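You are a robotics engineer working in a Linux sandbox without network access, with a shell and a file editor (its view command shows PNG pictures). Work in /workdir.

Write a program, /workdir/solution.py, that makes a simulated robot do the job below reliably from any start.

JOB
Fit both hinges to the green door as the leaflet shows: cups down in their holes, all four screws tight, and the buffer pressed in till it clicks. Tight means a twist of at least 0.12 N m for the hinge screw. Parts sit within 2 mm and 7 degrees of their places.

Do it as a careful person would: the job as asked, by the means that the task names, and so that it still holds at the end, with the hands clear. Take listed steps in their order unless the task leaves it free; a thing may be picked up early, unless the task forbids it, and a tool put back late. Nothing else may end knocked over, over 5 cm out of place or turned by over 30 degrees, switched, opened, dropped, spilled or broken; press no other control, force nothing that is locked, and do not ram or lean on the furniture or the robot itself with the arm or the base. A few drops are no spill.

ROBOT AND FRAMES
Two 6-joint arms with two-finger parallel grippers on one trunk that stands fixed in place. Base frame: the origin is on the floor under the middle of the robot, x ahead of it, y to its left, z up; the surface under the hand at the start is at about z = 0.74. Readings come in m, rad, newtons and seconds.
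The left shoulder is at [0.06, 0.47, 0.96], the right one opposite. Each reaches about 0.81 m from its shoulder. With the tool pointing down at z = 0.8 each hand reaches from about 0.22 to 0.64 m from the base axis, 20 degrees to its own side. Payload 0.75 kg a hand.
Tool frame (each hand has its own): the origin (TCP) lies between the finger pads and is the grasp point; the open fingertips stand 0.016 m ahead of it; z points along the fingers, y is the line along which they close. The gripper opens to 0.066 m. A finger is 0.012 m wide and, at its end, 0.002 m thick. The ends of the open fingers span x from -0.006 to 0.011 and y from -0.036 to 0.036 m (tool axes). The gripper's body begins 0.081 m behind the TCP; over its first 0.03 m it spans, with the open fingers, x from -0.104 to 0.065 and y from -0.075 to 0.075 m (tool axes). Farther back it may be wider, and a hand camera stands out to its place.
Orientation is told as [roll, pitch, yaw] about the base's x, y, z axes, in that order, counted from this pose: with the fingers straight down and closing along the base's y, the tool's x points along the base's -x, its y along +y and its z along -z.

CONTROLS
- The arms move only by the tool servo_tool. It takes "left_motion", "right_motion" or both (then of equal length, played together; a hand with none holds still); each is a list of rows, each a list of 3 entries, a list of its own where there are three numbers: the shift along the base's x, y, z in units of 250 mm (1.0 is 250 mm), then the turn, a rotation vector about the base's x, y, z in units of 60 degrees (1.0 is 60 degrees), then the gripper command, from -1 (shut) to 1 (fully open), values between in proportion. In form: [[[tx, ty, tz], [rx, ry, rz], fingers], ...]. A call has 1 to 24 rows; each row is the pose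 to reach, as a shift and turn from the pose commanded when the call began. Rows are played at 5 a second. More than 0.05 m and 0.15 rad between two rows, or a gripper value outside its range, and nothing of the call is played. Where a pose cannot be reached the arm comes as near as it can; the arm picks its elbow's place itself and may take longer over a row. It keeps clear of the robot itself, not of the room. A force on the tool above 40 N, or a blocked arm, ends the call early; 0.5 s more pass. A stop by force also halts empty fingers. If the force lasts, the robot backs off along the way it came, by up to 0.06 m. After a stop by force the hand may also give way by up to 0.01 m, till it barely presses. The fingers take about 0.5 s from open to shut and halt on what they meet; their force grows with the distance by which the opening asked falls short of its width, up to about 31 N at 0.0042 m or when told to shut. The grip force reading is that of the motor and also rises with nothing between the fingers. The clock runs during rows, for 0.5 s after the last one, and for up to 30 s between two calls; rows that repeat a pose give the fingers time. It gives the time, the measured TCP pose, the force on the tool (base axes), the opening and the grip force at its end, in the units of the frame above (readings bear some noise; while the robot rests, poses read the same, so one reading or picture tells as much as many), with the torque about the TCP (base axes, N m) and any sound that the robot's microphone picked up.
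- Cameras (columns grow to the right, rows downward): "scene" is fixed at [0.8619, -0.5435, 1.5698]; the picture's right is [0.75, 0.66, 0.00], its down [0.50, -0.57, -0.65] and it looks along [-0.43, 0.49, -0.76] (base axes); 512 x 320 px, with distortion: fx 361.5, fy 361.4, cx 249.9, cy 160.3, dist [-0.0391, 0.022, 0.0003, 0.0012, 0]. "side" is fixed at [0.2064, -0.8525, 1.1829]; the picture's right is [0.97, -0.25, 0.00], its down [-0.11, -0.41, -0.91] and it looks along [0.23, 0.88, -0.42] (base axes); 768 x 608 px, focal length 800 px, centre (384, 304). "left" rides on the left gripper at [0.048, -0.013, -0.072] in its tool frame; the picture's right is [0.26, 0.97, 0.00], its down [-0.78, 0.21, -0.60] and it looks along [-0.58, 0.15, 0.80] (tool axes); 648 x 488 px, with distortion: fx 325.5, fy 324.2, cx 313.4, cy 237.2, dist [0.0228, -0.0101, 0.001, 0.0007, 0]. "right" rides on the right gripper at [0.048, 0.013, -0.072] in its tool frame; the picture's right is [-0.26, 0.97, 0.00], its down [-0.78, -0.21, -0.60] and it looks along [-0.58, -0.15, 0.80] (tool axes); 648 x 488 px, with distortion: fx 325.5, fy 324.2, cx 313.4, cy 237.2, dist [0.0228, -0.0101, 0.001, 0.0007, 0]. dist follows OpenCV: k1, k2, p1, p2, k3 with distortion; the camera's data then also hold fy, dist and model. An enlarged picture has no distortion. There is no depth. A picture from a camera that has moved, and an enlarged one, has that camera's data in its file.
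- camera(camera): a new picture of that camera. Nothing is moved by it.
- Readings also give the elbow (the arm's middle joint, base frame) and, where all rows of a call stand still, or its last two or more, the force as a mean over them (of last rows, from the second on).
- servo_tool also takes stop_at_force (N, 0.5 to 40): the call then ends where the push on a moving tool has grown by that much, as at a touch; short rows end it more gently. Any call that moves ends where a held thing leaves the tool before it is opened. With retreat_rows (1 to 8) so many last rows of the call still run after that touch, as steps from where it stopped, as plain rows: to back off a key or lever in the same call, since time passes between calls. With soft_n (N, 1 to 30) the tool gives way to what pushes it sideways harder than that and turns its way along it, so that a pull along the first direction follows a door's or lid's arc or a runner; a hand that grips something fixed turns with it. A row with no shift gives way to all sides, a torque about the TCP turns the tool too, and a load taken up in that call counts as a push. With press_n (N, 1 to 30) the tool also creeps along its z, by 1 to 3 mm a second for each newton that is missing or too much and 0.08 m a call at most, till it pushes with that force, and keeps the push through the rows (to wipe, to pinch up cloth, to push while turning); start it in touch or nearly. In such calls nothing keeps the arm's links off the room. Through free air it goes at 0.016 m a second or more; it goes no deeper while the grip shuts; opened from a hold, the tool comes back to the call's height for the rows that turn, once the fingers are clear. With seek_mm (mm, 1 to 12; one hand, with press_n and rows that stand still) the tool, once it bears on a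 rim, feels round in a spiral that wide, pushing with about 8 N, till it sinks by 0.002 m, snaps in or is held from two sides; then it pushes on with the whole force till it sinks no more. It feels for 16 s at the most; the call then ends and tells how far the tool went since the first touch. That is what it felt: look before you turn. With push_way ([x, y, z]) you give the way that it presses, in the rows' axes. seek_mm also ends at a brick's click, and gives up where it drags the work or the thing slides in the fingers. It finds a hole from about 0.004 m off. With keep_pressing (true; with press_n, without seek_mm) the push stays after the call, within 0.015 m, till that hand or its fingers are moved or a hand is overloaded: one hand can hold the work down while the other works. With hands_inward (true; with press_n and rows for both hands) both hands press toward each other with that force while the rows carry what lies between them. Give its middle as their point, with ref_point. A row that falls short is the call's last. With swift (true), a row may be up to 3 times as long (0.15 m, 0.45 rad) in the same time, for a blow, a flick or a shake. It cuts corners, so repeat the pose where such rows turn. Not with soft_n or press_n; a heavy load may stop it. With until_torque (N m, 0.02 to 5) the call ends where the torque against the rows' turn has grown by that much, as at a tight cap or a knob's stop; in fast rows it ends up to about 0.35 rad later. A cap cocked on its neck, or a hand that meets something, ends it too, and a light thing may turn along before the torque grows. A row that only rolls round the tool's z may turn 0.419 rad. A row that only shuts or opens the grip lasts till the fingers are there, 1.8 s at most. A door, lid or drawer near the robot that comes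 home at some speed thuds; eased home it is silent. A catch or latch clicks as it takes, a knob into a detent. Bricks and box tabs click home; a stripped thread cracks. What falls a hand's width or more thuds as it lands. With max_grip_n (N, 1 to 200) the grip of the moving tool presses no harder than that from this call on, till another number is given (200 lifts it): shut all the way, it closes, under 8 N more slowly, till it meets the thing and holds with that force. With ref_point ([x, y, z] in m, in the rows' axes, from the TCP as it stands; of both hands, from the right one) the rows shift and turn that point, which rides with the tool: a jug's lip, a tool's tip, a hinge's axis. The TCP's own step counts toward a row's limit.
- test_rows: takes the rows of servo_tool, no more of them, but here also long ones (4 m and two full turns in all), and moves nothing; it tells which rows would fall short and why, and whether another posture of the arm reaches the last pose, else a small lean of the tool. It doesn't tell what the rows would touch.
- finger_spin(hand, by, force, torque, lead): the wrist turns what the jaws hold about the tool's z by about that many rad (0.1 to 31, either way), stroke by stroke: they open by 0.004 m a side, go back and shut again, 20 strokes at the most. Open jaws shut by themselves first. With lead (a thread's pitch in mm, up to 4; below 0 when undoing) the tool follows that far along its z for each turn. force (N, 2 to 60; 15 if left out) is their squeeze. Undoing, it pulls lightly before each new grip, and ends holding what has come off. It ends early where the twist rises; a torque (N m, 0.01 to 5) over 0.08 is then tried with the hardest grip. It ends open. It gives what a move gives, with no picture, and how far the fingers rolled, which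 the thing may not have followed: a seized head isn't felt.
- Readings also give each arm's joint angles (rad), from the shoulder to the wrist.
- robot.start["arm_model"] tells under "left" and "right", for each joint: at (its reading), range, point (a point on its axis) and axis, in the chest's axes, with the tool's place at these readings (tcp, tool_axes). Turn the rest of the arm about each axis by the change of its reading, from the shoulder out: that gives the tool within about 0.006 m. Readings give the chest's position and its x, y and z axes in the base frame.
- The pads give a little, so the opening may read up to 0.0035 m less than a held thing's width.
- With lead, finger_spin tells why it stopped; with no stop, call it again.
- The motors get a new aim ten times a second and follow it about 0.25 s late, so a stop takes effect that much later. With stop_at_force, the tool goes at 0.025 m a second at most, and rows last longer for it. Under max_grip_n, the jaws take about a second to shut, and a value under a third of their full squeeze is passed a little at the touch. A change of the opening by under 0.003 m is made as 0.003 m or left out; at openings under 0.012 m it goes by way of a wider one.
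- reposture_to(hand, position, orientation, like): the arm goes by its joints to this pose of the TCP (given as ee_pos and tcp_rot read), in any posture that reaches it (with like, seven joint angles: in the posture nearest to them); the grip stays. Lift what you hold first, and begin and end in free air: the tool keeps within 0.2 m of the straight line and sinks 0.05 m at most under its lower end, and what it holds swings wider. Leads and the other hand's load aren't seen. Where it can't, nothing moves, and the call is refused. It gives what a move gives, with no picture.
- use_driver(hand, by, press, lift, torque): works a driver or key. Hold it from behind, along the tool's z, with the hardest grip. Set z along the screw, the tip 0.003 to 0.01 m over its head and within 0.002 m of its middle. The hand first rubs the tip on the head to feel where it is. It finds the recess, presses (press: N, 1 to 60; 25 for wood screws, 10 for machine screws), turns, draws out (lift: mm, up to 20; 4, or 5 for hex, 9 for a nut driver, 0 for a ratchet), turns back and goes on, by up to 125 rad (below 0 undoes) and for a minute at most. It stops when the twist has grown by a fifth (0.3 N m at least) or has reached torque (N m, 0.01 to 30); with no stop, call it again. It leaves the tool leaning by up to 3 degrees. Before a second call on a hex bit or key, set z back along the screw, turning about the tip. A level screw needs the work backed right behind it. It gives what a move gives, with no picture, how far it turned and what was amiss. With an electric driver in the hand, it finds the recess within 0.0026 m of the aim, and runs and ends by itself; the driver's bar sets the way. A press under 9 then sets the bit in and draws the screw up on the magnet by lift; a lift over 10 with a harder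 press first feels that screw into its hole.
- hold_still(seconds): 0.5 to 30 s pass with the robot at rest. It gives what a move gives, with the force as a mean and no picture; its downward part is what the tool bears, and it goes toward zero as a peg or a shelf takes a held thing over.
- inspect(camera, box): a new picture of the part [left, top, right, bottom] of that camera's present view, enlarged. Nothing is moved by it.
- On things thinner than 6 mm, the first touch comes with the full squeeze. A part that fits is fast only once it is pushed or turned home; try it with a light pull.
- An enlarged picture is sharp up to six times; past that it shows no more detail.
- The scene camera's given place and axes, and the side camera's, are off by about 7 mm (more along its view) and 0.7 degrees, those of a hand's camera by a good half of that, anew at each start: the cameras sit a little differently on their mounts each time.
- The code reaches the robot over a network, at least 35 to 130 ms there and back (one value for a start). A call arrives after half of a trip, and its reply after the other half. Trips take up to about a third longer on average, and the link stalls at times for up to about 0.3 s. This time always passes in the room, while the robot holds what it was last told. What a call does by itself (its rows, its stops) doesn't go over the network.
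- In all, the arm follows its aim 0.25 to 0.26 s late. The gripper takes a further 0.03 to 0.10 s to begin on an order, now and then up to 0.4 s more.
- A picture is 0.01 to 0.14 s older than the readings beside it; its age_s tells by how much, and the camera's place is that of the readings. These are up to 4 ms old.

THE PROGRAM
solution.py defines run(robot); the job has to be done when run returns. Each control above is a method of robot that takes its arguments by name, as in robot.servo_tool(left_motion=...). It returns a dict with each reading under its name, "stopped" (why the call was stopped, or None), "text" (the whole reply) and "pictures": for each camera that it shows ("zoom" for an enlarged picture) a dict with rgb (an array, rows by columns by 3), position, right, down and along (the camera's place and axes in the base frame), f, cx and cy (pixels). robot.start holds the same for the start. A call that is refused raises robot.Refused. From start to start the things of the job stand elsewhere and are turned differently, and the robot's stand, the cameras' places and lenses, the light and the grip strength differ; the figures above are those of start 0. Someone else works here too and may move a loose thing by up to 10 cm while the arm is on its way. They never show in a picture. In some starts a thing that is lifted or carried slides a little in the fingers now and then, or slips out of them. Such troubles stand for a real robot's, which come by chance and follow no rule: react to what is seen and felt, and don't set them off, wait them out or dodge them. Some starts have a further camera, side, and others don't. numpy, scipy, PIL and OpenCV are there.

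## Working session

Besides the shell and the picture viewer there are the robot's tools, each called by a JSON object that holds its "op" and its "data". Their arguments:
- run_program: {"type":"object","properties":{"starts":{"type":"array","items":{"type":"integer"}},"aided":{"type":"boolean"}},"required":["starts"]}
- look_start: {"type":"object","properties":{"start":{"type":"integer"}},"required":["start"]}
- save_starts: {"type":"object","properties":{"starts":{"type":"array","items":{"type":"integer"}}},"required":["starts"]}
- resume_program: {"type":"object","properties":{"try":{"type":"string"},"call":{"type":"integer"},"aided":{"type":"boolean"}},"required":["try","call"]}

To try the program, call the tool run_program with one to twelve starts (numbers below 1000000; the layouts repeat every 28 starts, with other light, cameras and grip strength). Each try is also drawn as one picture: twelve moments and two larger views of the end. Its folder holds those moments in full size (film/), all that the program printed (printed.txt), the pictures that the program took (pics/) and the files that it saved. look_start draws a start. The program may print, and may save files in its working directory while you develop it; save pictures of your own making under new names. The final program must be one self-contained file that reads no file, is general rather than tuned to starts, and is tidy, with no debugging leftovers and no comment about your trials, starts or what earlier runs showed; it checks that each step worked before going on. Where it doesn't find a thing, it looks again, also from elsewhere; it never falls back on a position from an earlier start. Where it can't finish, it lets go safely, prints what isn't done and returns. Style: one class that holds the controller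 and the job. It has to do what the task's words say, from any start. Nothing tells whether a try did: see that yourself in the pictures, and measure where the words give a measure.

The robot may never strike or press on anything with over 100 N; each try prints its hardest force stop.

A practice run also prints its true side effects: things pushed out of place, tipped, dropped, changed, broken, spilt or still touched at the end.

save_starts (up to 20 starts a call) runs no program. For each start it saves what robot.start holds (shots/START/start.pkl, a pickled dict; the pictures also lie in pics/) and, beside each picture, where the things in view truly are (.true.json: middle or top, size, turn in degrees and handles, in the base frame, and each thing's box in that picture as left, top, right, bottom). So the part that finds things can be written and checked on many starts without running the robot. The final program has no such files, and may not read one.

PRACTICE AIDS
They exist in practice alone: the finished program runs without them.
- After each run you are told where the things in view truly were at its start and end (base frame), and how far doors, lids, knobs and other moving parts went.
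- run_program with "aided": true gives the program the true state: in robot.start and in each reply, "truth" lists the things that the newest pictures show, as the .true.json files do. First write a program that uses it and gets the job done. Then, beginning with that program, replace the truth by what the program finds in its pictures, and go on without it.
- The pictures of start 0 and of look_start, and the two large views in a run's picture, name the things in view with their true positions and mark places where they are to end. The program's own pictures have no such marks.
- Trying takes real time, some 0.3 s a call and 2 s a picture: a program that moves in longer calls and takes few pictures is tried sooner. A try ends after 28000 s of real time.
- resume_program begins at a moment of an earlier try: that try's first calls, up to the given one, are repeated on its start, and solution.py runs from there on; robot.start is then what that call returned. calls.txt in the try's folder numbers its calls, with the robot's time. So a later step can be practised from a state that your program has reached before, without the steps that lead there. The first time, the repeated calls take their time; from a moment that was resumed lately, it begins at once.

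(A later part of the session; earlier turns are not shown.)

```bash
cd /workdir; cat src/c_vision.py src/e_look.py
```

```text
# ------------------------------------------------------------------------------------ vision

FINGER = (((-2.5, 10), (-0.7, 3), 17), ((-22, 24), (-0.7, 25), -35), ((-27, 29), (0, 30), -62))
CELL, CORNER = 0.005, np.array([0.15, -0.85])             # the plan of the table is a grid of such cells
PLAN = CORNER + CELL * np.dstack(np.meshgrid(np.arange(190), np.arange(340), indexing="ij"))


def project(picture, points):
    local = carry(inv(picture.pose), points)
    return local[..., :2] / np.maximum(local[..., 2:], 1e-3) * picture.f + picture.centre


def sight_lines(picture, pixels):
    flat = (np.asarray(pixels, float) - picture.centre) / picture.f
    return np.concatenate([flat, np.ones_like(flat[..., :1])], -1) @ picture.pose[:3, :3].T


def on_level(picture, pixels, level):
    lines, eye = sight_lines(picture, pixels), picture.pose[:3, 3]
    return eye + lines * (level - eye[2]) / np.minimum(lines[..., 2:], -1e-3)


def scale(picture, points):
    """Pixels per metre at points."""
    return picture.f / np.maximum(carry(inv(picture.pose), points)[..., 2], 0.02)


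def sample(image, pixels, nearest_pixel=False):
    pixels = np.clip(pixels, -9, 9999).astype(np.float32)
    flat = pixels.reshape(len(pixels), -1, 2)
    values = cv2.remap(image, flat[..., 0], flat[..., 1], cv2.INTER_NEAREST if nearest_pixel else cv2.INTER_LINEAR)
    return values.reshape(pixels.shape[:-1] + image.shape[2:])


def hidden(points, eye, screens):
    """Which points lie behind or within one of the convex solids, given by their planes."""
    result = np.zeros(len(points), bool)
    for planes in screens:
        height, rate = points @ planes[:, :3].T + planes[:, 3], (eye - points) @ planes[:, :3].T
        cross = -height / np.where(abs(rate) < 1e-12, 1e-12, rate)
        result |= np.where(rate < 0, cross, 0).max(1) < np.where(rate >= 0, cross, 1).min(1)
    return result


def cached(function):
    """Work a picture's derived image out once."""
    def wrapper(picture, *arguments):
        key = (function.__name__, *arguments)
        if key not in picture.cache:
            picture.cache[key] = function(picture, *arguments)
        return picture.cache[key]
    return wrapper


def finger_solids(tool, opening):
    finger = MM * np.array([[x, y, z] for xs, ys, z in FINGER for x in xs for y in ys]) + [0, opening / 2, 0]
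    return [ConvexHull(carry(tool, finger * [1, side, 1])).equations for side in (1, -1)]


@cached
def unhindered(picture):
    """Mask of the pixels that the fingers do not cover."""
    rows, columns = picture.rgb.shape[:2]
    grid = np.dstack(np.meshgrid(np.arange(2, columns, 4), np.arange(2, rows, 4)))
    eye = picture.pose[:3, 3]
    covered = hidden(eye + 0.3 * sight_lines(picture, grid).reshape(-1, 3), eye, picture.blinds)
    return cv2.resize((~covered).reshape(grid.shape[:2]).astype(np.float32), (columns, rows))


@cached
def tones(picture):
    """Green over red, green over blue and brightness, as logarithms."""
    r, g, b = np.moveaxis(np.log(cv2.GaussianBlur(picture.rgb.astype(np.float32), (0, 0), 1.0) + 12), 2, 0)
    return np.dstack([g - r, g - b, (r + g + b) / 3])


@cached
def coloured(picture, look):
    """How well each pixel has a large thing's colour, judged against the table's."""
    a, b, v = np.moveaxis(tones(picture) - picture.tint, 2, 0)
    mask = {"green": (a > 0.2) & (v > -0.3), "white": (a > 0.06) & (b < -0.1) & (v > -0.1),
            "orange": (a < -0.35) & (b > 0.3), "yellow": (a > -0.3) & (b > 0.55),
            "tan": (abs(a) < 0.08) * (abs(b - 0.06) < 0.12) * np.clip(v / 0.4, 0, 1)}[look].astype(np.float32)
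    if look == "orange":                                  # the handle's black pads count as well
        mask = cv2.morphologyEx(cv2.medianBlur(mask, 5), cv2.MORPH_CLOSE, np.ones((31, 31)))
    return mask


@cached
def salience(picture, look, size):
    """How much each pixel looks like a small thing on bare wood or on the door."""
    dots = scale(picture, on_level(picture, np.array(picture.rgb.shape[1::-1]) / 2, TABLE))
    covered = unhindered(picture) < 0.99
    tone = (tones(picture) - picture.tint)[tuple(distance_transform_edt(covered, return_indices=True)[1])]
    coarse = np.clip(tone * 100 + 128, 0, 255).astype(np.uint8)
    ground = (cv2.medianBlur(coarse, min(int(0.03 * dots) * 2 + 3, 201)) - 128.0) / 100
    (a, b, v), (da, db, dv) = np.moveaxis(ground, 2, 0), np.moveaxis(tone - ground, 2, 0)
    wood, door = (abs(a - 0.02) < 0.1) & (abs(b) < 0.13) & (v > -0.6), (a > 0.18) & (b > -0.18) & (v > -0.1)
    measure = {"brass": (wood | door) * (a + da > -0.25) * db / 0.3,
               "white": (wood | door) * (b + db < -0.1) * np.minimum(dv / 0.3, -db / 0.05),
               "orange": coloured(picture, "orange"),
               "any": wood * (da - db - 0.03) / 0.1 + door * (abs(dv) - 0.1) / 0.3}[look]
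    return cv2.GaussianBlur((np.clip(measure, 0, 1) * ~covered).astype(np.float32), (0, 0), size * dots / 7)


@cached
def slopes(picture, look):
    """Gradients of the channels in which a thing of this look stands out."""
    mix = {"any": [[0, 0, 1], [2.2, 0, 0], [0, 1.5, 0]], "green": [[2, 0, 0.6]], "brass": [[0, 0.8, 0]],
           "white": [[0, -1, 0.8]], "tan": [[0, 0, 1]]}[look]
    channels = np.dstack([tones(picture) @ np.float32(row) for row in mix])
    return [cv2.Sobel(channels, -1, *order).reshape(channels.shape) / 8 for order in ((1, 0), (0, 1))]


def contrast(look, dx, dy, nx, ny):
    """Strength of an edge with outward normal nx, ny; a thing is brighter than its surroundings in its look."""
    across, along = dx * nx + dy * ny, dy * nx - dx * ny
    strength = np.sqrt(np.maximum((across ** 2 - 3 * along ** 2).sum(-1), 0))
    return strength if look == "any" else strength * (across[..., 0] < 0)


def edges(picture, kind, pose):
    """Indices, pixels and outward normals of the edge points that face the camera."""
    eye = picture.pose[:3, 3]
    toward = carry(inv(pose), eye) - kind.points
    first, second = (toward * kind.first).sum(1) > 0, (toward * kind.second).sum(1) > 0
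    index = np.flatnonzero((first != second) | (first & kind.sharp))
    if kind.flat:
        pixels = project(picture, carry(pose, kind.points[index]))
        index = index[((pixels > -20) & (pixels < np.add(picture.rgb.shape[1::-1], 20))).all(1)]
    index = index[~hidden(skin(kind, pose, index), eye, solids(kind, pose))]
    pixels, along, out = (project(picture, carry(pose, kind.points[index] + 0.1 * MM * way))
                          for way in (0, kind.along[index], kind.outward[index]))
    normals = (along - pixels)[:, ::-1] * [1, -1]
    length = norm(normals, axis=1)
    normals *= (np.sign((normals * (out - pixels)).sum(1)) / (length + 1e-12))[:, None]
    dots = scale(picture, carry(pose, kind.points[index]))
    keep = np.flatnonzero(length > 0.03 * MM * dots)
    cell = kind.spacing * (np.median(dots) if len(dots) else 1)
    keep = keep[np.unique(np.round(np.c_[pixels[keep] / cell, normals[keep]]) @ [1e6, 1e2, 3, 1], return_index=True)[1]]
    return index[keep], pixels[keep], normals[keep]


def skin(kind, pose, index):
    """Edge points lifted just off a thing's surface."""
    return carry(pose, kind.points[index] + 0.25 * MM * (kind.first[index] + kind.second[index]))


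def solids(kind, pose):
    return [planes @ inv(pose) for planes in kind.planes]


def track(picture, kind, pose, doubt, windows=(3, 2, 1, 0.6), about=None, others=()):
    """Pull a pose onto the picture's edges, which are sought within ever narrower windows (mm).

    doubt holds the prior spread of turn and shift in the frame about.  Returns the pose, the
    share of the edges that is in sight, the share of those that fit (score), their number and
    the information matrix of the fit.
    """
    about = shift(carry(pose, kind.middle)) if about is None else about
    inner, x, prior = inv(about) @ pose, np.zeros(6), np.diag(np.asarray(doubt, float) ** -2)
    screens = [planes for other in others for planes in solids(*other)]
    for window in windows:
        index, pixels, normals = edges(picture, kind, about @ twist(x) @ inner)
        shown = len(index) and (sample(unhindered(picture), pixels) > 0.99) & ~hidden(
            skin(kind, about @ twist(x) @ inner, index), picture.pose[:3, 3], screens)
        if np.sum(shown) < 12:
            return Record(pose=pose, score=0, share=0, count=0, information=0 * prior)
        dots = np.median(scale(picture, carry(pose, kind.points[index])))
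        reach = max(window * MM * dots, 2)
        steps = np.arange(-np.ceil(reach) - 1, np.ceil(reach) + 2)
        probes = pixels[:, None] + steps[:, None] * normals[:, None]
        strength = contrast(kind.look, *(sample(d, probes) for d in slopes(picture, kind.look)),
                            normals[:, :1, None], normals[:, 1:, None])
        middle = strength[:, 1:-1]
        peaks = ((middle >= strength[:, :-2]) & (middle > strength[:, 2:]) & (middle > 0.016)
                 & (sample(unhindered(picture), probes[:, 1:-1]) > 0.99))
        merit = peaks * middle ** 0.5 * np.exp(-0.7 * (steps[1:-1] / reach) ** 2)
        found = np.flatnonzero(shown & peaks.any(1))
        best = merit[found].argmax(1)
        a, b, c = (strength[found, best + k] for k in range(3))
        targets = pixels[found] + normals[found] * (steps[best + 1] + 0.5 * (a - c) / (a - 2 * b + c))[:, None]

        def misses(x):
            points = carry(about @ twist(x) @ inner, kind.points[index[found]])
            return ((project(picture, points) - targets) * normals[found]).sum(1)

        for tightness in (0.8, 0.5, 0.35):
            miss = misses(x)
            jac = np.array([(misses(x + 1e-6 * d) - miss) / 1e-6 for d in np.eye(6)]).T
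            weights = (1 + (miss / (reach * tightness)) ** 2) ** -2 / (2.0 + (0.7 * MM * dots) ** 2)
            information = jac.T @ (jac * weights[:, None])
            x = x - np.linalg.solve(information + prior, jac.T @ (weights * miss) + prior @ x)
    fitting, weights = found[abs(misses(x)) < max(0.3 * MM * dots, 0.9)], kind.weights[index]
    return Record(pose=about @ twist(x) @ inner, count=len(fitting), information=information,
                  score=weights[fitting].sum() / max(weights[shown].sum(), 20), share=shown.mean())


def sweep(picture, kind, poses, reach, keep=4):
    """Slide each pose on its level to where its edges fit best, and return the best few."""
    dots = scale(picture, carry(poses[0], kind.middle))
    factor = min(1, 130 / kind.size / dots, 1 / (0.3 * MM * dots))
    small = Record(rgb=cv2.resize(picture.rgb, None, fx=factor, fy=factor, interpolation=cv2.INTER_AREA),
                   f=picture.f * factor, centre=(picture.centre + 0.5) * factor - 0.5, pose=picture.pose, cache={})
    rows, columns = small.rgb.shape[:2]
    shown, pad, maps = cv2.resize(unhindered(picture), (columns, rows)) > 0.99, int(reach * dots * factor) + 1, []
    for angle in circle(16):
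        edge = contrast(kind.look, *slopes(small, kind.look), np.cos(angle), np.sin(angle)) * shown
        edge = cv2.dilate(np.minimum(edge / 0.06, 1).astype(np.float32), np.ones((3, 3)))
        maps.append(np.pad(edge - 0.7 * cv2.blur(edge, (15, 15)), pad))
    results = []
    for pose in poses:
        _, pixels, normals = edges(small, kind, pose)
        votes = np.zeros((2 * pad + 1, 2 * pad + 1), np.float32)
        for i in np.linspace(0, len(pixels) - 1, min(150, len(pixels))).astype(int):
            x, y = np.round(pixels[i]).astype(int)
            if 0 <= x < columns and 0 <= y < rows:
                angle = round(np.arctan2(normals[i, 1], normals[i, 0]) * 8 / np.pi) % 16
                votes += maps[angle][y:y + 2 * pad + 1, x:x + 2 * pad + 1]
        _, best, _, at = cv2.minMaxLoc(votes)
        middle = carry(pose, kind.middle)
        moved = on_level(small, project(small, middle) + at - pad, middle[2])
        results.append((best / min(150, len(pixels) + 1), shift(moved - middle) @ pose))
    return [pose for _, pose in sorted(results, key=lambda result: -result[0])[:keep]]


def is_orange(picture, pose):
    """One if the driver's handle at this pose would cover mostly orange pixels, else less."""
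    pixels = project(picture, carry(pose, HANDLE))
    seen = sample(unhindered(picture), pixels)
    return min(2 * seen @ sample(coloured(picture, "orange"), pixels) / max(seen.sum(), 6), 1)


def table_tint(pictures, sides):
    """The table's colour, seen beside the door."""
    bare = np.array([[x, y * side, TABLE] for side in sides
                     for x in np.arange(0.4, 0.7, 0.01) for y in np.arange(0.3, 0.55, 0.01)])
    return np.median(np.vstack([sample(tones(p), project(p, bare))[sample(unhindered(p), project(p, bare)) > 0.99]
                                for p in pictures]), 0)


def stamp(pictures, look, inside, outside, headings, allowed=True, against=1.0):
    """Score and pose on the table of a large thing whose inside points have its colour and outside points not."""
    layers = {}
    for height in set(np.round(np.r_[inside[:, 2], outside[:, 2]], 2)):
        pixels = [project(p, np.dstack([PLAN, np.full(PLAN.shape[:2], TABLE + height)])) for p in pictures]
        seen = [sample(unhindered(p), at) for p, at in zip(pictures, pixels)]
        votes = sum(s * ((1 + against) * sample(coloured(p, look), at) - against) for p, at, s in zip(pictures, pixels, seen))
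        layers[height] = np.pad(votes / (sum(seen) + 0.8), 60)
    best, (rows, columns) = (-np.inf, None), PLAN.shape[:2]
    for angle in headings:
        total = np.zeros((rows, columns), np.float32)
        for points, weight in ((inside, 0.6 / len(inside)), (outside, -0.4 / max(len(outside), 1))):
            for x, y, z in carry(rz(angle), points):
                i, j = round(x / CELL) + 60, round(y / CELL) + 60
                total += weight * layers[np.round(z, 2)][i:i + rows, j:j + columns]
        _, score, _, (j, i) = cv2.minMaxLoc(cv2.blur(total, (2, 2)) * allowed)
        if score > best[0]:
            best = score, shift(PLAN[i, j] - CELL / 2, TABLE) @ rz(angle)
    return best


def face(low, high, step=0.02):
    """Points on a rectangle between two corners, which may rise with x, and points just round it."""
    def grid(margin):
        xs, ys = (np.linspace(a - margin, b + margin, int((b - a) / step) + 2) for a, b in zip(low[:2], high[:2]))
        return np.array([[[x, y, np.interp(x, (low[0], high[0]), (low[2], high[2]))] for y in ys] for x in xs])
    rim = grid(0.012)
    return grid(-0.006).reshape(-1, 3), np.vstack([rim[0], rim[-1], rim[:, 0], rim[:, -1]])

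    # ---- looking

    def snapshot(self, camera, box):
        data = self.call("inspect", camera=camera, box=box.astype(int).tolist())["pictures"]["zoom"]
        pose = shift(data["position"])
        u, _, v = np.linalg.svd(np.array([data["right"], data["down"], data["along"]]).T)
        pose[:3, :3] = u @ v
        return Record(rgb=np.asarray(data["rgb"]), f=data["f"], centre=np.array([data["cx"], data["cy"]]),
< truncated lines 279-430 >
...for i in np.argsort(-merit) if merit[i] > 0]

    def on_table(self, points):
        x, y, _ = np.moveaxis(carry(inv(self.table), points), -1, 0)
        return (x > -0.2) & (x < 0.45) & (abs(y) < 0.59)

    def follow_edges(self, picture, thing, pose, doubt, windows):
        """Track a thing in a picture, with regard to what may stand before it."""
        others = [(other.kind, other.pose) for other in [self.door, *self.things] if other is not thing
                  and other.kind.size > 0.05 and not other.lost and norm(other.pose[:2, 3] - pose[:2, 3]) < 0.3]
        fit = track(picture, thing.kind, pose, doubt, windows, others=others)
        if thing.kind is DRIVER:
            fit.score *= is_orange(picture, fit.pose)
        return fit

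    def best_fit(self, picture, thing, poses, loose=1.0):
        """The best fit to a picture from some first guesses, as a score and a pose.

        A usual way of resting is preferred, and a pose that floats or sinks counts for less.
        """
        kind = thing.kind
        windows = np.array([3, 2, 1.3, 0.8, 0.6]) * kind.reach

        def fits(poses, tilt, height):
            doubt = np.r_[tilt, tilt, 0.15, 0.005, 0.005, height] * loose
            return [self.follow_edges(picture, thing, pose, doubt, windows) for pose in poses]

        def merit(fit):
            return fit.score * min(fit.share / (0.35 if loose > 1 else 0.1), 1) - min(25 * max(abs(self.gap(kind, fit.pose)) - 0.002, 0), 0.3)

        def rested(poses):
            return [self.ground(picture, kind, pose) for pose in (at_rest(kind, pose) for pose in poses) if pose is not None]

        free = sorted(fits(poses, 0.05, 0.003), key=merit)[-3:]
        seated = fits(rested(poses + [fit.pose for fit in free]), 0.003, 0.0007)
        for _ in range(3 * (kind is HINGE and loose > 1)):
            best = max(free, key=merit).pose
            pivot = shift(best[:3, 3])
            free += fits([self.ground(picture, kind, pivot @ rz(a) @ ry(0.13) @ rz(-a) @ inv(pivot) @ best)
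                          for a in circle(6)], 0.05, 0.002)
        return max([(merit(fit), fit.pose) for fit in seated] + [(merit(fit) - 0.08, fit.pose) for fit in free],
                   key=lambda result: result[0])

    def refine(self, picture, thing):
        """Correct a thing's pose from a picture; returns whether it is about where it was thought to be."""
        kind, pivot = thing.kind, shift(carry(thing.pose, thing.kind.middle))
        thing.score, pose = self.best_fit(picture, thing, [thing.pose])
        if thing.score < kind.least + 0.15:
            poses = [pivot @ rz(angle * DEG) @ inv(pivot) @ thing.pose for angle in both_ways(0, 8, 16)[1:]]
            thing.score, pose = max((thing.score, pose), self.best_fit(picture, thing, sweep(picture, kind, poses, 0.01, 3)),
                                    key=lambda fit: fit[0])
        if thing.score > kind.least:
            thing.pose = pose
        return thing.score > kind.least

    def examine(self, arm, thing, point, picture=None):
        """Look closely round a point for a thing, resting in a usual way or leaning on something."""
        kind, (score, pose) = thing.kind, (0, None)
        reach = 0.012 + kind.size / 4
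        picture = picture or self.picture(arm, point, kind.size + 2 * reach)
        known = [carry(other.pose, kind.middle) for other in self.things if other.kind is kind and other is not thing]
        for group in (kind.rests, kind.leanings, kind.rests):
            poses = [resting(kind, rz(angle) @ attitude, *point[:2], self.level(point[:2], -kind.size / 9))
                     for attitude in group for angle in circle(36)]
            poses = [pose for pose in (sweep(picture, kind, poses, reach, 12) if poses and score < 0.6 else ())
                     if all(norm(carry(pose, kind.middle) - middle) > kind.size / 3 for middle in known)]
            if poses:
                score, pose = max((score, pose), self.best_fit(picture, thing, poses, 2.0), key=lambda fit: fit[0])
            if score > 0.3:
                point = carry(pose, kind.middle)
        thing.score = score
        if score > kind.least:
            thing.pose = pose
        return score > kind.least

    def confirm(self, thing, sure=0.55):
        """Take a second look, from another side, at a thing that fitted only fairly."""
        middle = carry(thing.pose, thing.kind.middle)
        thing.lost = not self.on_table(middle) or thing.score < sure and not (
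            self.examine(self.look_from_above(middle, (25, 10, 40), chance=1.0, but=thing), thing, middle)
            and norm(carry(thing.pose, thing.kind.middle) - middle) < 0.008)
        return not thing.lost

    def find(self, kind, count):
        """Find so many things of a kind, looking closely at the likeliest places in the views so far."""
        refuted = []
        for attempt in range(12 + 2 * count):
            if sum(thing.kind is kind for thing in self.things) == count:
                return
            suspects = [(merit * (0.3 if self.on_door(point) else 1), point) for merit, point in
                        self.suspects(kind, self.views())
                        if all(norm(point - other) > 0.02 for other in refuted)]
            if not suspects or attempt > count + 3 and attempt % 2:
                place = carry(self.door.pose, self.rng.uniform([-0.15, -0.5, -BOARD], [0.25, 0.5, -BOARD]))
                arm = self.look_from_above(place, chance=1.0)
                arm.views.append(self.picture(arm))
                continue
            point, thing = max(suspects, key=lambda suspect: suspect[0])[1], new(kind, None)
            if self.examine(self.look_from_above(point), thing, point) and self.confirm(thing):
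                self.things.append(thing)
            else:
                refuted.append(point)
        raise RuntimeError(f"a {kind.name} is not found")

    def on_door(self, point):
        return (abs(carry(inv(self.door.pose), point)) < DOOR.corners.max(0) + [0, 0, 1])[:3].all()

    def views(self):
        return [view for arm in self.arms for view in arm.views]

    def find_furniture(self, overview):
        """Add the leaflet, the blocks and the driver to the known things."""
        views = self.views()
        behind = PLAN[..., 0] > self.door.pose[0, 3] + 0.13
        for kind, points, headings, allowed in (
                (LEAFLET, face((0, -0.204, 0), (0.148, 0.204, 0.267), 0.03), np.arange(-30, 31, 5) * DEG, behind),
                (HINGE_BLOCK, face((-0.1, -0.055, BOARD), (0.1, 0.055, BOARD)), circle(48)[:24], True),
                (SCREW_BLOCK, face((-0.07, -0.045, BOARD), (0.07, 0.045, BOARD)), circle(48)[:24], True)):
            score, pose = stamp(views, kind.look, *points, headings, allowed)
            if score > 0.2:
                self.things.append(new(kind, pose))
        self.block, self.driver = new(TOOL_BLOCK, None), new(DRIVER, None)
        self.spot_driver(views + [overview])
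        self.things += [self.block, self.driver]

    def spot_driver(self, views):
        """Place the tool block by the orange handle and the yellow one that stand in it."""
        score, at = stamp(views, "orange", HANDLE + 0.006 * UP, HANDLE[:0], [0], against=0.3)
        near = abs(norm(PLAN - at[:2, 3], axis=2) - 0.084) < 0.02
        dx, dy = (at - stamp(views, "yellow", HANDLE * [0.5, 0.5, 0.8] + 0.015 * UP, HANDLE[:0], [0], near, 0.3)[1])[:2, 3]
        if score < 0.06:
            raise RuntimeError("the electric driver is not in sight")
        self.block.pose = self.driver.pose = at @ shift(0, 0, 0.006) @ rz(np.arctan2(-dx, dy))

    def align_furniture(self):
        """Fit the leaflet and the flat blocks to their edges in all views."""
        for thing in self.things:
            if thing.kind.flat or thing.kind is LEAFLET:
                for window, doubt in ((16, 0.004), (6, 0.0015)):
                    for view in self.views():
                        fit = track(view, thing.kind, thing.pose, [1e-5, 1e-5, 4 * doubt, doubt, doubt, 1e-5], [window, window / 2])
                        if fit.count > 25 and fit.score > 0.4:
                            thing.pose = fit.pose

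    def find_driver(self, views):
        """See the driver closely as it stands in its block, beginning with some wide views."""
        for attempt in range(5):
            if views:
                self.spot_driver(views)
            middle = carry(self.driver.pose, DRIVER.middle)
            arm = self.look_from_above(middle, (45, 55, 35), chance=attempt, but=self.driver, closest=0.3)
            picture = self.picture(arm, middle - 0.03 * UP, 0.3)
            poses = sweep(picture, DRIVER, rolled(self.driver.pose, range(-32, 33, 8)), 0.025, 6)
            fits = [track(picture, DRIVER, pose, [0.02, 0.02, 0.15, 0.01, 0.01, 0.002], (5, 3, 2, 1),
                          others=[(TOOL_BLOCK, pose)]) for pose in poses]
            fit = max(fits, key=lambda fit: fit.score * is_orange(picture, fit.pose))
            self.driver.score = fit.score
            if fit.score * is_orange(picture, fit.pose) > DRIVER.least and fit.share > 0.4:
                self.driver.pose, self.driver.lost = fit.pose, False
                return self.find_block(picture, shift(fit.pose[:2, 3], TABLE + 0.006) @ rz(heading(fit.pose)))
            views = views + [self.picture(arm), self.overview()]
        raise RuntimeError("the electric driver is not seen well enough")

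    def find_block(self, picture, pose):
        """Turn the tool block about the driver to where its edges fit best."""
        fits = [track(picture, BLOCK_ALONE, guess, [1e-4, 1e-4, 0.1, 0.002, 0.002, 0.001], (6, 4, 2, 1), pose, [(DRIVER, pose)])
                for guess in rolled(pose, range(-30, 31, 6))]
        fit = max(fits, key=lambda fit: fit.score)
        self.block.pose, self.block.score = fit.pose if fit.score > 0.3 else pose, fit.score

    def survey(self):
        """Look the table over, calibrate both arms on the door, and find all the parts."""
        self.unseen, self.things = unseen(0.26), []
        for arm in self.arms:
            arm.views, arm.bias, arm.mount = [], np.zeros(6), np.eye(4)
            self.park(arm)
        overview = self.overview()
        for arm in self.arms:
            for x, y, azimuth, tilt, roll in SURVEY:
                self.add_view(arm, [x, y * arm.side, TABLE], 0.42, [tilt], [azimuth], roll)
        self.first_sight()
        self.find_furniture(overview)
        self.unseen = unseen(0.09)
        for arm in self.arms[::-1]:
            for x, y, tilt, roll in CLOSER:
                self.add_view(arm, carry(self.door.pose, [x, y * arm.side, 0]), 0.3, [tilt, tilt - 10, tilt + 10], range(-90, 1, 15), roll)
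        self.calibrate([(16, 8, 4, 2), (5, 3, 1.5)])
        self.align_furniture()
        self.find_driver(self.views() + [overview])
        self.find(HINGE, 2)
        self.unseen = None
        self.find(SCREW, 4)
        self.find(BUFFER, 1)
        self.surveyed = self.driver.fast = True
        for arm in self.arms:
            arm.views = []

    def find_again(self, thing):
        """Search ever wider round the place where a thing was last known to be."""
        thing.lost = True
        if thing is self.driver and thing.pose[2, 2] > 0.9 and thing.pose[2, 3] < TABLE + 0.012:
            return self.find_driver([])
        known, last, refuted = thing.pose, carry(thing.pose, thing.kind.middle), []
        last[2] = self.level(last[:2]) + thing.kind.size / 7
        for attempt in range(8):
            place = last + np.r_[self.rng.normal(0, 0.03 * attempt, 2), 0]
            arm = self.look_from_above(place, chance=attempt / 2, but=thing)
            if attempt == 0 and self.examine(arm, thing, place) and self.confirm(thing):
                return
            suspects = [(merit - norm(point - last), point) for merit, point in self.suspects(thing.kind, [self.picture(arm)], thing)
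                        if sum(norm(point - other) < 0.02 for other in refuted) < 2]
            for _, point in sorted(suspects, key=lambda suspect: -suspect[0])[:3]:
                if self.examine(arm, thing, point) and self.confirm(thing, 0.7):
                    return
                refuted.append(point)
            thing.pose = known
        raise RuntimeError(f"a {thing.kind.name} is not found again")

    def move_door(self, pose):
        """Take note of the door's pose, and carry along what is on it."""
        riding = [thing for thing in self.things if not thing.kind.flat and self.on_door(carry(thing.pose, thing.kind.middle))]
        for thing in riding:
            thing.pose = pose @ inv(self.door.pose) @ thing.pose
        self.door.pose = pose

    def fit_door(self, picture, point, loose=1.0, screens=()):
        """Correct the door's pose near a point, by its own edges and those of the hinges in it."""
        hinges = [thing.seat for thing in self.things if thing.kind is HINGE and thing.seat is not None]
        whole = shape("door", "any", DOOR.parts + [carry(seat, part) for seat in hinges for part in HINGE.parts],
                      DOOR.marks + [(carry(seat, line), up) for seat in hinges for line, up in HINGE.marks],
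                      0.001, flat=True)
        others = [*screens] + [(arm.held.kind, self.tool(arm) @ arm.grip.hold) for arm in self.arms if arm.held]
        others += [(thing.kind, thing.pose) for thing in self.things if thing.kind in (SCREW, BUFFER) and thing.seat is not None]
        start = shift(0, 0, TABLE + BOARD - self.door.pose[2, 3]) @ self.door.pose
        fit = track(picture, whole, start, np.r_[1e-4, 1e-4, 0.012 * loose, 0.004 * loose, 0.004 * loose, 0.0008],
                    np.array([5, 3.5, 2, 1.2, 0.7]) * [loose, loose, loose ** 0.5, 1, 1], shift(point), others)
        self.door.score = fit.score if fit.count > 50 else 0
        if self.door.score > 0.4:
            self.move_door(shift(fit.pose[:3, 3]) @ rz(heading(fit.pose)))
        return self.door.score > 0.4

    def find_door(self):
        """Find the door afresh from above."""
        for attempt in range(3):
            pictures = []
            for arm in self.arms:
                cost, joints = self.viewpoint(arm, self.door.pose[:3, 3], 0.42, (15, 30, 45), chance=attempt)
                if np.isfinite(cost) and not arm.held:
                    self.travel(arm, joints)
                    pictures.append(self.picture(arm))
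            score, pose = stamp(pictures, "green", *face((-0.13, -0.1985, BOARD), (0.13, 0.1985, BOARD)),
                                heading(self.door.pose) + np.arange(-45, 46, 3) * DEG)
            if score > 0.25:
                self.move_door(pose @ shift(0, 0, BOARD))
                if all([self.fit_door(picture, self.door.pose[:3, 3], 3.0) for picture in pictures]):
                    self.door.lost = False
                    return
        raise RuntimeError("the door is not found again")
```

```bash
cd /workdir; cat dev/hx.py dev/exp_whole.py dev/sumlog.sh; ls runs | tail -12
```

```text
import pickle,time,json,glob,traceback,os
from sol import *
import sol
np.set_printoptions(linewidth=200,suppress=True,precision=2)
def sheet(ims,name='a',cols=4,w=384):
    ims=[cv2.resize(np.ascontiguousarray(i if i.ndim==3 else np.dstack([i]*3)),(w,int(round(w*ims[0].shape[0]/ims[0].shape[1]))),interpolation=cv2.INTER_AREA) for i in ims]
    while len(ims)%cols: ims.append(ims[0]*0)
    cv2.imwrite('/workdir/tmp/'+name+'.png',np.vstack([np.hstack(ims[i:i+cols]) for i in range(0,len(ims),cols)])[...,::-1])
def log(*a):
    with open('log.txt','a') as f: print(*a,file=f)
def save(n,o): pickle.dump(o,open(n+'.pkl','wb'))
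def load(n): return pickle.load(open(n,'rb'))
def start_no(): return int(os.getcwd().split('start')[-1])
def truths(s):
    th={}
    for f in glob.glob(f'/workdir/shots/{s%28}/pics/*.true.json'):
        for t in json.load(open(f))['things']: th[(t['name'],tuple(t['centre']))]=t
    return list(th.values())
def offline(V):
    F=Fitter.__new__(Fitter); F.things=[]; F.table=F.door=F.unseen=None; F.rng=np.random.default_rng(0)
    F.arms=[Record(name=n,side=s,bias=np.zeros(6),mount=np.eye(4),views=v,held=None,opening=OPEN,trim=np.zeros(6)) for (n,s),v in zip(SIDES.items(),V)]; return F
def draw(p,kind,T,im=None,col=(255,0,0)):
    im=p.rgb.copy() if im is None else im
    for u in edges(p,kind,T)[1]:
        if abs(u).max()<3000: cv2.circle(im,tuple(u.round().astype(int).tolist()),1,col,-1)
    return im
def true_pose(t):
    c=np.array(t['centre']); n=t['name']
    if n=='concealed hinge': K,A=HINGE,rz((t['yaw']+90)*DEG)@ry(t['tilt']*DEG)
    elif n=='hinge screw': K,A=SCREW,rz(t['yaw']*DEG)@ry(t['tilt']*DEG)
    elif n=='door buffer': K,A=BUFFER,rz(t['yaw']*DEG)@ry(t['tilt']*DEG)
    elif n=='electric cross screwdriver': return DRIVER,shift(c-[0,0,.153])@rz((t['yaw']+90)*DEG)
    elif n=='hinge block': return HINGE_BLOCK,shift(c[:2],TABLE)@rz((t['yaw']+90)*DEG)
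    elif n=='screw block': return SCREW_BLOCK,shift(c[:2],TABLE)@rz((t['yaw']+90)*DEG)
    elif n=='wall unit door': return DOOR,shift(c[:2],TABLE+BOARD)@rz((t['yaw']+90)*DEG)
    else: return None,None
    return K,shift(c-carry(A,K.middle))@A
class Dev(Fitter):
    """harness: remembers truths and pictures"""
    def __init__(s,robot):
        s.th={}; s.dabs=[]; s.pics=[]; s.n=0; super().__init__(robot); s.t0=time.time()
    def call(s,c,**a):
        r=super().call(c,**a); s.n+=1
        if c=='inspect' and 'truth' in r: s.now=r['truth']
        return r
    def picture(s,arm,point=None,size=None):
        p=super().picture(arm,point,size); s.pics.append(p); p.truth=getattr(s,'now',[]); p.point=point; p.arm=arm.name; p.n=s.n; return p
    def err(s,thing,truth=None):
        c=[(norm(carry(T,K.middle)-carry(thing.pose,K.middle)),T,t) for t in (truth or s.pics[-1].truth) for K,T in [true_pose(t)] if K is thing.kind]
        if not c: return 'no truth'
        d,T,t=min(c,key=lambda c:c[0]); K=thing.kind
        ang=np.arccos(np.clip(T[:3,2]@thing.pose[:3,2],-1,1))/DEG
        return '%s d=%s axis %.1f yaw %.1f (tilt %s)'%(K.name,((carry(thing.pose,K.middle)-carry(T,K.middle))*1e3).round(1),ang,((heading(thing.pose)-heading(T))/DEG+180)%360-180,t['tilt'])
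    def dump(s,name='state'):
        for a in s.arms: a.views=[]
        save(name,Record(arms=s.arms,things=s.things,door=s.door,driver=s.driver,block=s.block,n=s.n,dabs=s.dabs,drawn=s.drawn,table=s.table))
def relink(S):
    K={k.name:k for k in (DOOR,HINGE,SCREW,BUFFER,DRIVER,TOOL_BLOCK,HINGE_BLOCK,SCREW_BLOCK,LEAFLET)}
    for t in S.things+[S.door]: t.kind=K[t.kind.name]; t.failed=[]; t.lost=getattr(t,'lost',False); t.fast=getattr(t,'fast',False)
    return S
import functools
def traced(cls,*names):
    for n in names:
        def mk(f,n):
            def g(s,*a,**k):
                r=f(s,*a,**k); getattr(s,'on_'+n)(r,*a,**k); return r
            return g
        setattr(cls,n,mk(getattr(cls,n),n))
def mm(v): return (np.asarray(v)*1e3).round(1)
class Trace(Dev):
    verbose=True
    def lg(s,*a): log('%3d'%s.n,*a)
    def tag(s,*items):
        s.pics[-1].over=getattr(s.pics[-1],'over',[])+[(k.name,T) for k,T in items if T is not None]
    def on_examine(s,r,arm,thing,point,*a):
        s.tag((thing.kind,thing.pose))
        if not r or s.unseen is None and len(s.things)>11: s.lg('examine',thing.kind.name,mm(point).round(),r,'%.2f'%thing.score)
    def on_refine(s,r,p,thing): s.tag((thing.kind,thing.pose)); s.lg('refine',thing.kind.name,r,'%.2f'%thing.score,'pic',len(s.pics)-1)
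    def on_check_hold(s,r,arm,*a):
        s.tag((arm.held.kind,s.pics[-1].tool@arm.grip.hold)); x=untwist(shift(-arm.grip.point)@arm.grip.hold@arm.grip.tool@shift(arm.grip.point))
        s.lg('hold',r,'%.2f'%arm.held.score,'w %.1f'%(s.width(arm)*1e3),(x[:3]/DEG).round(1),mm(x[3:]),'pic',len(s.pics)-1)
    def on_fit_door(s,r,*a): s.tag((DOOR,s.door.pose)); s.lg('door',r,'%.2f'%s.door.score,mm(s.door.pose[:2,3]),'%.2f'%(heading(s.door.pose)/DEG),'pic',len(s.pics)-1)
    def on_choose_grip(s,r,thing,fg): arm,g,T,q=r; s.lg('grip',thing.kind.name,arm.name,'fine' if g.fine else 'rough','z',g.tool[:3,2].round(2),'x',g.tool[:3,0].round(1),'q',q.round(1))
    def on_dab(s,r,arm,goal,point,way=None,deep=0,**k):
        s.dabs.append((arm.name,goal,np.array(point),way,deep,k.get('gain',.6),r,arm.trim.copy(),s.joints(arm),arm.held and arm.held.kind.name,s.n))
        if s.verbose: s.lg('   dab',mm(r),'deep',deep,s.readings.get('sounds') or '')
    def on_fingers(s,r,arm,opening,*a):
        if opening==0 and not arm.held: s.lg('   shut w %.1f'%(s.width(arm)*1e3))
    def on_servo(s,r,arm,*a):
        if not r: s.lg('SHORT',[l for l in s.readings['text'].split('\n') if 'reach' in l],s.joints(arm).round(2))
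    def on_take_aim(s,r,arm,*a): s.lg('take_aim',arm.jolted)
    def on_find_driver(s,r,*a):
        s.tag((DRIVER,s.driver.pose),(BLOCK_ALONE,s.block.pose)); s.lg('driver %.2f block %.2f'%(s.driver.score,s.block.score),s.err(s.driver),'block turn %.1f'%((heading(s.block.pose)-heading(s.driver.pose))/DEG),'pic',len(s.pics)-1)
    def on_spot_driver(s,r,*a): s.lg('spot',s.err(s.driver,truths(start_no())))
    def on_survey(s,r): s.lg('survey',[s.err(t,truths(start_no())) for t in s.things+[s.door] if t.kind.flat or t.kind is HINGE])
    def on_set_down(s,r,arm,*a): s.lg('set down')
    def tr(s,name,near):
        c=[t for t in s.pics[-1].truth if t['name']==name]
        return min(((t['centre'],t['tilt']) for t in c),key=lambda t:norm(np.array(t[0])-near),default=None)
    def on_tip_over(s,r,arm,hole): s.lg('tip',None if r is None else mm(r),s.tr('hinge screw' if arm.held.kind is SCREW else 'door buffer',s.tool(arm)[:3,3]))
    def on_stands(s,r,arm,t,*a): s.tag((t.kind,t.pose)); s.lg('stands',r,'%.2f'%t.score,(t.error[:2]/DEG).round(1),mm(t.error[3:]),s.tr('hinge screw' if t.kind is SCREW else 'door buffer',t.pose[:3,3]),'pic',len(s.pics)-1)
    def on_aim_bit(s,r,arm,t):
        T=s.pics[-1].tool@arm.grip.hold; s.tag((BIT,T),(SCREW,t.pose)); s.lg('aim',r,'bit %.2f screw %.2f'%(s.driver.score,t.score),mm(T[:3,3]-carry(t.pose,RECESS)),'pic',len(s.pics)-1)
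    def on_bear_down(s,r,arm,goal,point,force,*a):
        if s.verbose: s.lg('   bear',force,'sank %.1f'%(r*1e3),mm(offset(goal,s.tool(arm),point)[:3]),'F',s.readings[arm.name+'_wrist_force'],*[l for l in s.readings['text'].split('\n') if 'heard' in l.lower()])
    def on_seated(s,r,h,cup): s.tag((HINGE,h.pose)); e=getattr(h,'error',np.zeros(6)); s.lg('seated',r[0],'%.2f'%h.score,(e[:3]/DEG).round(1),mm(e[3:]),[ (t['centre'],t['yaw'],t['tilt']) for t in s.pics[-1].truth if t['name'] in ('concealed hinge','wall unit door')])
    def report(s,e): s.lg('FAIL',e)
    def follow(s,arm,path):
        st=Record(path=np.array(path),q0=s.joints(arm),side=arm.side,balls=s.balls(arm),boxes=s.obstacles(),n=s.n)
        try: return super().follow(arm,path)
        except RuntimeError as e:
            st.q1=s.joints(arm); st.text=s.readings['text']; save('stop%d'%s.n,st); raise
    def attempt(s,m,*a):
        s.lg('STEP',s.pending()[0][0] if s.pending() else '',m.__name__,'t=%.0f real=%.0f'%(s.readings['t'],time.time()-s.t0))
        super().attempt(m,*a); s.flush()
    def flush(s):
        for i,p in enumerate(s.pics):
            if p is not None and not getattr(p,'stored',0):
                p.stored=1; q=Record(**{**vars(p),'cache':{}}); q.rgb=cv2.imencode('.jpg',p.rgb,[1,95])[1]; save('p%03d'%i,q)
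            if p is not None and i<len(s.pics)-2: s.pics[i]=None
    def restore(s,path):
        S=relink(load(path)); lens=[a.lens for a in s.arms]
        s.arms,s.things,s.door,s.driver,s.block,s.n=S.arms,S.things,S.door,S.driver,S.block,S.n; s.drawn=getattr(S,'drawn',s.drawn)
    def __init__(s,robot):
        if 'left' not in robot.start.get('pictures',{}): robot.start.setdefault('pictures',{}).update(left=None,right=None)
        super().__init__(robot)
    def check(s,name):
        pics,s.pics=s.pics,[]; s.dump(name); s.pics=pics; s.lg('CHECKPOINT',name)
traced(Trace,'find_driver','spot_driver','survey','fingers','servo','take_aim','examine','refine','check_hold','fit_door','choose_grip','dab','set_down','seated','tip_over','stands','aim_bit','bear_down')
def pic(run,i):
    p=load(glob.glob(f'/workdir/runs/{run}*')[0]+'/p%03d.pkl'%i); p.rgb=cv2.imdecode(p.rgb,1); return p
def show(run,idx,cols=4,w=480):
    K={k.name:k for k in (DOOR,HINGE,SCREW,BUFFER,DRIVER,BIT,TOOL_BLOCK,BLOCK_ALONE)}; ims=[]
    for i in idx:
        r,i=i if isinstance(i,tuple) else (run,i)
        p=pic(r,i); im=p.rgb.copy()
        for (n,T),c in zip(getattr(p,'over',[])[::-1],((255,0,0),(0,0,255),(0,255,255))): draw(p,K[n],T,im,c)
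        cv2.putText(im,str(i),(5,30),0,1,(255,255,0),2); ims.append(im)
    sheet(ims,cols=cols,w=w)
def revive(run,name='state'):
    S=relink(load(glob.glob(f'/workdir/runs/{run}*')[0]+f'/{name}.pkl'))
    F=offline([[],[]]); F.arms,F.things,F.door,F.driver,F.block,F.unseen=S.arms,S.things,S.door,S.driver,S.block,None
    F.joints=lambda arm:PARKED; return F
from hx import *
def run(robot):
    sol.TRIES=3; F=Trace(robot)
    try: F.run()
    except Exception: log(traceback.format_exc()[-1200:])
    log('END',[s[0] for s in F.pending()],F.n,'calls','real %.0f'%(time.time()-F.t0),F.readings['t']); F.flush(); F.dump()
#!/bin/bash
# compact summary of runs: step -> calls, failures
for d in "$@"; do echo "== $d"; grep 'STEP\|FAIL\|END\|Error' $d/log.txt | sed -e 's/ real=.*//' -e 's/STEP //' -e 's/ [a-z_]* t=[0-9]*$//' -e 's/; the commanded.*//' -e 's/see whether a \(.*\) is in its hole/see \1/' | tr -s ' ' | cut -c1-150 | tr '\n' '|'; echo; done
043_start0
043_start1
043_start3
043_start4
044_start29
044_start31
044_start37
044_start4
045_start12
045_start2
045_start31
045_start4
```

```bash
cd /workdir; sed -n 1,165p src/e_look.py
```

```text
    # ---- looking

    def snapshot(self, camera, box):
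        data = self.call("inspect", camera=camera, box=box.astype(int).tolist())["pictures"]["zoom"]
        pose = shift(data["position"])
        u, _, v = np.linalg.svd(np.array([data["right"], data["down"], data["along"]]).T)
        pose[:3, :3] = u @ v
        return Record(rgb=np.asarray(data["rgb"]), f=data["f"], centre=np.array([data["cx"], data["cy"]]),
                      pose=pose, blinds=[], cache={})

    def picture(self, arm, point=None, size=None):
        """A picture from a hand's camera, enlarged to a field of some size round a point."""
        rows, columns = arm.lens["rgb"].shape[:2]
        width, middle = columns, np.array([columns, rows]) / 2
        if point is not None:
            x, y, z = carry(inv(self.tool(arm) @ arm.mount @ CAMERA[arm.name]), point)
            if z < 0.02:
                raise RuntimeError("the place to be seen is not before the camera")
            middle = np.array([x, y]) / z * arm.lens["f"] + [arm.lens["cx"], arm.lens["cy"]]
            width = np.clip(arm.lens["f"] * size / z * columns / rows, columns / 6, columns)
        span = np.array([width, width * rows / columns])
        corner = np.clip(middle - span / 2, 0, [columns, rows] - span)
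        picture = self.snapshot(arm.name, np.r_[corner, corner + span])
        picture.read = nearest(arm.side, picture.pose @ inv(CAMERA[arm.name]), self.joints(arm) - arm.bias)
        picture.opening, picture.tint = self.width(arm) + (0.002 if arm.held else 0), arm.tint
        return self.place_picture(arm, picture)

    def overview(self):
        """A picture of the whole table from the fixed camera."""
        picture = self.snapshot("scene", np.r_[0, 0, self.robot.start["pictures"]["scene"]["rgb"].shape[1::-1]])
        picture.tint = table_tint([picture], SIDES.values())
        return picture

    def place_picture(self, arm, picture):
        picture.tool = forward(arm.side, picture.read + arm.bias)
        picture.pose = picture.tool @ arm.mount @ CAMERA[arm.name]
        picture.blinds = finger_solids(picture.tool, picture.opening)
        return picture

    def viewpoint(self, arm, point, distance, tilts, azimuths=circle(12), roll=None, chance=0.0, but=None):
        """Cost and posture of the best view of a point between the open fingertips; the first tilt is the best."""
        looks = np.array([shift(point) @ rz(a) @ ry(-t * DEG) @ DOWN for a in azimuths for t in tilts])
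        extra = np.tile(abs(np.subtract(tilts, tilts[0])) / 30, len(azimuths)) + chance * self.rng.random(len(looks))
        lines = spread(looks, np.outer(np.arange(0.012, distance, 0.012), -UP))
        for box in self.obstacles(but, self.unseen):
            extra += 2 * (box_distance(lines, *box).min(1) < 0.002)
        sight = inv(arm.mount @ CAMERA[arm.name] @ rx(7 * DEG) @ shift(0, 0, distance))
        tools = looks[:, None] @ np.array([rz(angle) @ sight for angle in circle(16)])
        joints, cost = self.postures(arm, tools[:, :, None], hand_balls(OPEN), self.obstacles(), (0.015, 0.04))
        cost += extra[:, None] + (0 if roll is None else 0.5 * abs(joints[:, :, 0, 5] - roll))
        best = np.unravel_index(cost.argmin(), cost.shape)
        return cost[best], joints[best][0]

    def look_from_above(self, point, tilts=(10, 0, 25, 40, 55), closest=0.22, **options):
        """Bring the best placed camera over a point; returns its arm."""
        views = [(*self.viewpoint(arm, point, distance, tilts, **options), arm, extra)
                 for arm in self.arms if not arm.held for distance, extra in ((closest, 0), (closest + 0.08, 0.4), (0.42, 1))]
        cost, joints, arm, _ = min(views, key=lambda view: view[0] + view[3] + 0.5 * view[2].parked)
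        if not np.isfinite(cost):
            raise RuntimeError("a place cannot be seen from anywhere")
        self.travel(arm, joints)
        return arm

    def add_view(self, arm, point, distance, tilts, azimuths, roll):
        cost, joints = self.viewpoint(arm, point, distance, tilts, np.multiply(azimuths, DEG * arm.side), roll)
        if np.isfinite(cost):
            self.travel(arm, joints)
            arm.views.append(self.picture(arm))

    def calibrate(self, passes):
        """Fit the joints' bias, the cameras' mounts and the door's pose to all views of the door."""
        spread_of = np.r_[0.02, 0.008, 0.012, 0.05, 0.03, 0.04, [0.005] * 3, [0.004] * 3]
        slop = np.diag(np.repeat([0.002, 0.0005], 3) ** 2)
        for windows in passes:
            sights = []
            for k, arm in enumerate(self.arms):
                for view in arm.views:
                    fit = track(view, DOOR, self.door.pose, np.repeat([0.04, 0.012], 3), windows, view.pose)
                    if fit.count > 60 and fit.score > 0.35:
                        values, vectors = np.linalg.eigh(fit.information @ inv(np.eye(6) + slop @ fit.information))
                        sights.append((k, view.read, inv(fit.pose) @ view.pose,
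                                       (vectors * np.sqrt(np.maximum(values, 0))).T))
            if any(sum(sight[0] == k for sight in sights) < 2 for k in (0, 1)):
                raise RuntimeError("the door's edges are not seen well enough")

            def door(x):
                return shift(x[24:26], TABLE + BOARD) @ rz(x[26])

            def misses(x):
                rows = []
                for k, read, camera, weights in sights:
                    arm, own = self.arms[k], x[12 * k:12 * k + 12]
                    eye = forward(arm.side, read + own[:6]) @ twist(own[6:]) @ CAMERA[arm.name]
                    miss = weights @ untwist(inv(eye) @ door(x) @ camera)
                    size = miss @ miss / 9 + 1e-9
                    rows.append(miss * np.sqrt(np.log1p(size) / size))
                return np.concatenate(rows + [x[:12] / spread_of, x[12:24] / spread_of])

            guess = np.hstack([np.r_[arm.bias, untwist(arm.mount)] for arm in self.arms]
                              + [self.door.pose[:2, 3], heading(self.door.pose)])
            x = least_squares(misses, guess, x_scale=0.01, ftol=1e-4).x
            self.door.pose = door(x)
            for arm, own in zip(self.arms, (x[:12], x[12:24])):
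                arm.bias, arm.mount = own[:6], twist(own[6:])
                for view in arm.views:
                    self.place_picture(arm, view)

    def first_sight(self):
        """From the views taken so far: the table's colour, the door, and a first calibration."""
        for arm in self.arms:
            arm.tint = table_tint(arm.views, [arm.side])
            for view in arm.views:
                view.tint = arm.tint
        score, pose = stamp(self.views(), "green",
                            *face((-0.13, -0.1985, BOARD), (0.13, 0.1985, BOARD)), circle(72)[:36] - np.pi / 2)
        if score < 0.3:
            raise RuntimeError("the door is not in sight")
        self.door = new(DOOR, pose @ shift(0, 0, BOARD))
        self.calibrate([(50, 35, 20, 10, 5, 3), (16, 8, 4, 2), (5, 3, 1.5)])
        self.table = self.door.pose

    def level(self, points, margin=0.0):
        """Height of the surface under points (x, y), with the door and the blocks taken wider by a margin."""
        height = np.full(np.shape(points)[:-1], TABLE)
        for thing in [self.door, *self.things]:
            if thing.kind.flat:
                local = (points - thing.pose[:2, 3]) @ thing.pose[:2, :2]
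                height[(abs(local) < thing.kind.corners.max(0)[:2] + margin).all(-1)] = TABLE + BOARD
                for well in thing.kind.wells:
                    height[norm(local - well[:2], axis=-1) < CUP_RADIUS - margin] -= CUP_DEPTH
        return height

    def gap(self, kind, pose):
        """How far a pose floats over the surface, or below zero, how far it is sunk into it."""
        points = carry(pose, kind.points)
        least, most = ((points[:, 2] - self.level(points[:, :2], margin)).min() for margin in (0.006, -0.006))
        return np.clip(0, least, most)

    def ground(self, picture, kind, pose):
        """The pose slid along its line of sight until it touches the surface."""
        middle = carry(pose, kind.middle)
        return shift(on_level(picture, project(picture, middle), middle[2] - self.gap(kind, pose)) - middle) @ pose

    def suspects(self, kind, pictures, but=None):
        """Places that look like a thing of this kind and hold nothing known, with their merits."""
        points = np.dstack([PLAN, self.level(PLAN) + kind.size / 7])
        tall = [planes for thing in self.things if thing.kind is LEAFLET for planes in solids(LEAFLET, thing.pose)]
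        pixels = [project(picture, points) for picture in pictures]
        seen = [sample(unhindered(picture), at) * ~hidden(points.reshape(-1, 3), picture.pose[:3, 3], tall).reshape(at.shape[:2])
                for picture, at in zip(pictures, pixels)]
        merit = sum(weight * sample(salience(picture, "orange" if kind is DRIVER else kind.look, kind.size), at)
                    for picture, at, weight in zip(pictures, pixels, seen)) / (sum(seen) + 0.3)
        around = np.ones((int(kind.size / CELL / 3) * 2 + 5,) * 2)
        peaks = (merit > 0.05) & (merit == cv2.dilate(merit, around)) & self.on_table(points)
        points, merit = points[peaks], merit[peaks]
        for thing in self.things:
            if thing is not but and not thing.kind.flat:
                for pose, half in thing.kind.boxes:
                    merit *= box_distance(points, thing.pose @ pose, half) > 0.008
        return [(merit[i], points[i]) for i in np.argsort(-merit) if merit[i] > 0]

    def on_table(self, points):
        x, y, _ = np.moveaxis(carry(inv(self.table), points), -1, 0)
        return (x > -0.2) & (x < 0.45) & (abs(y) < 0.59)
```

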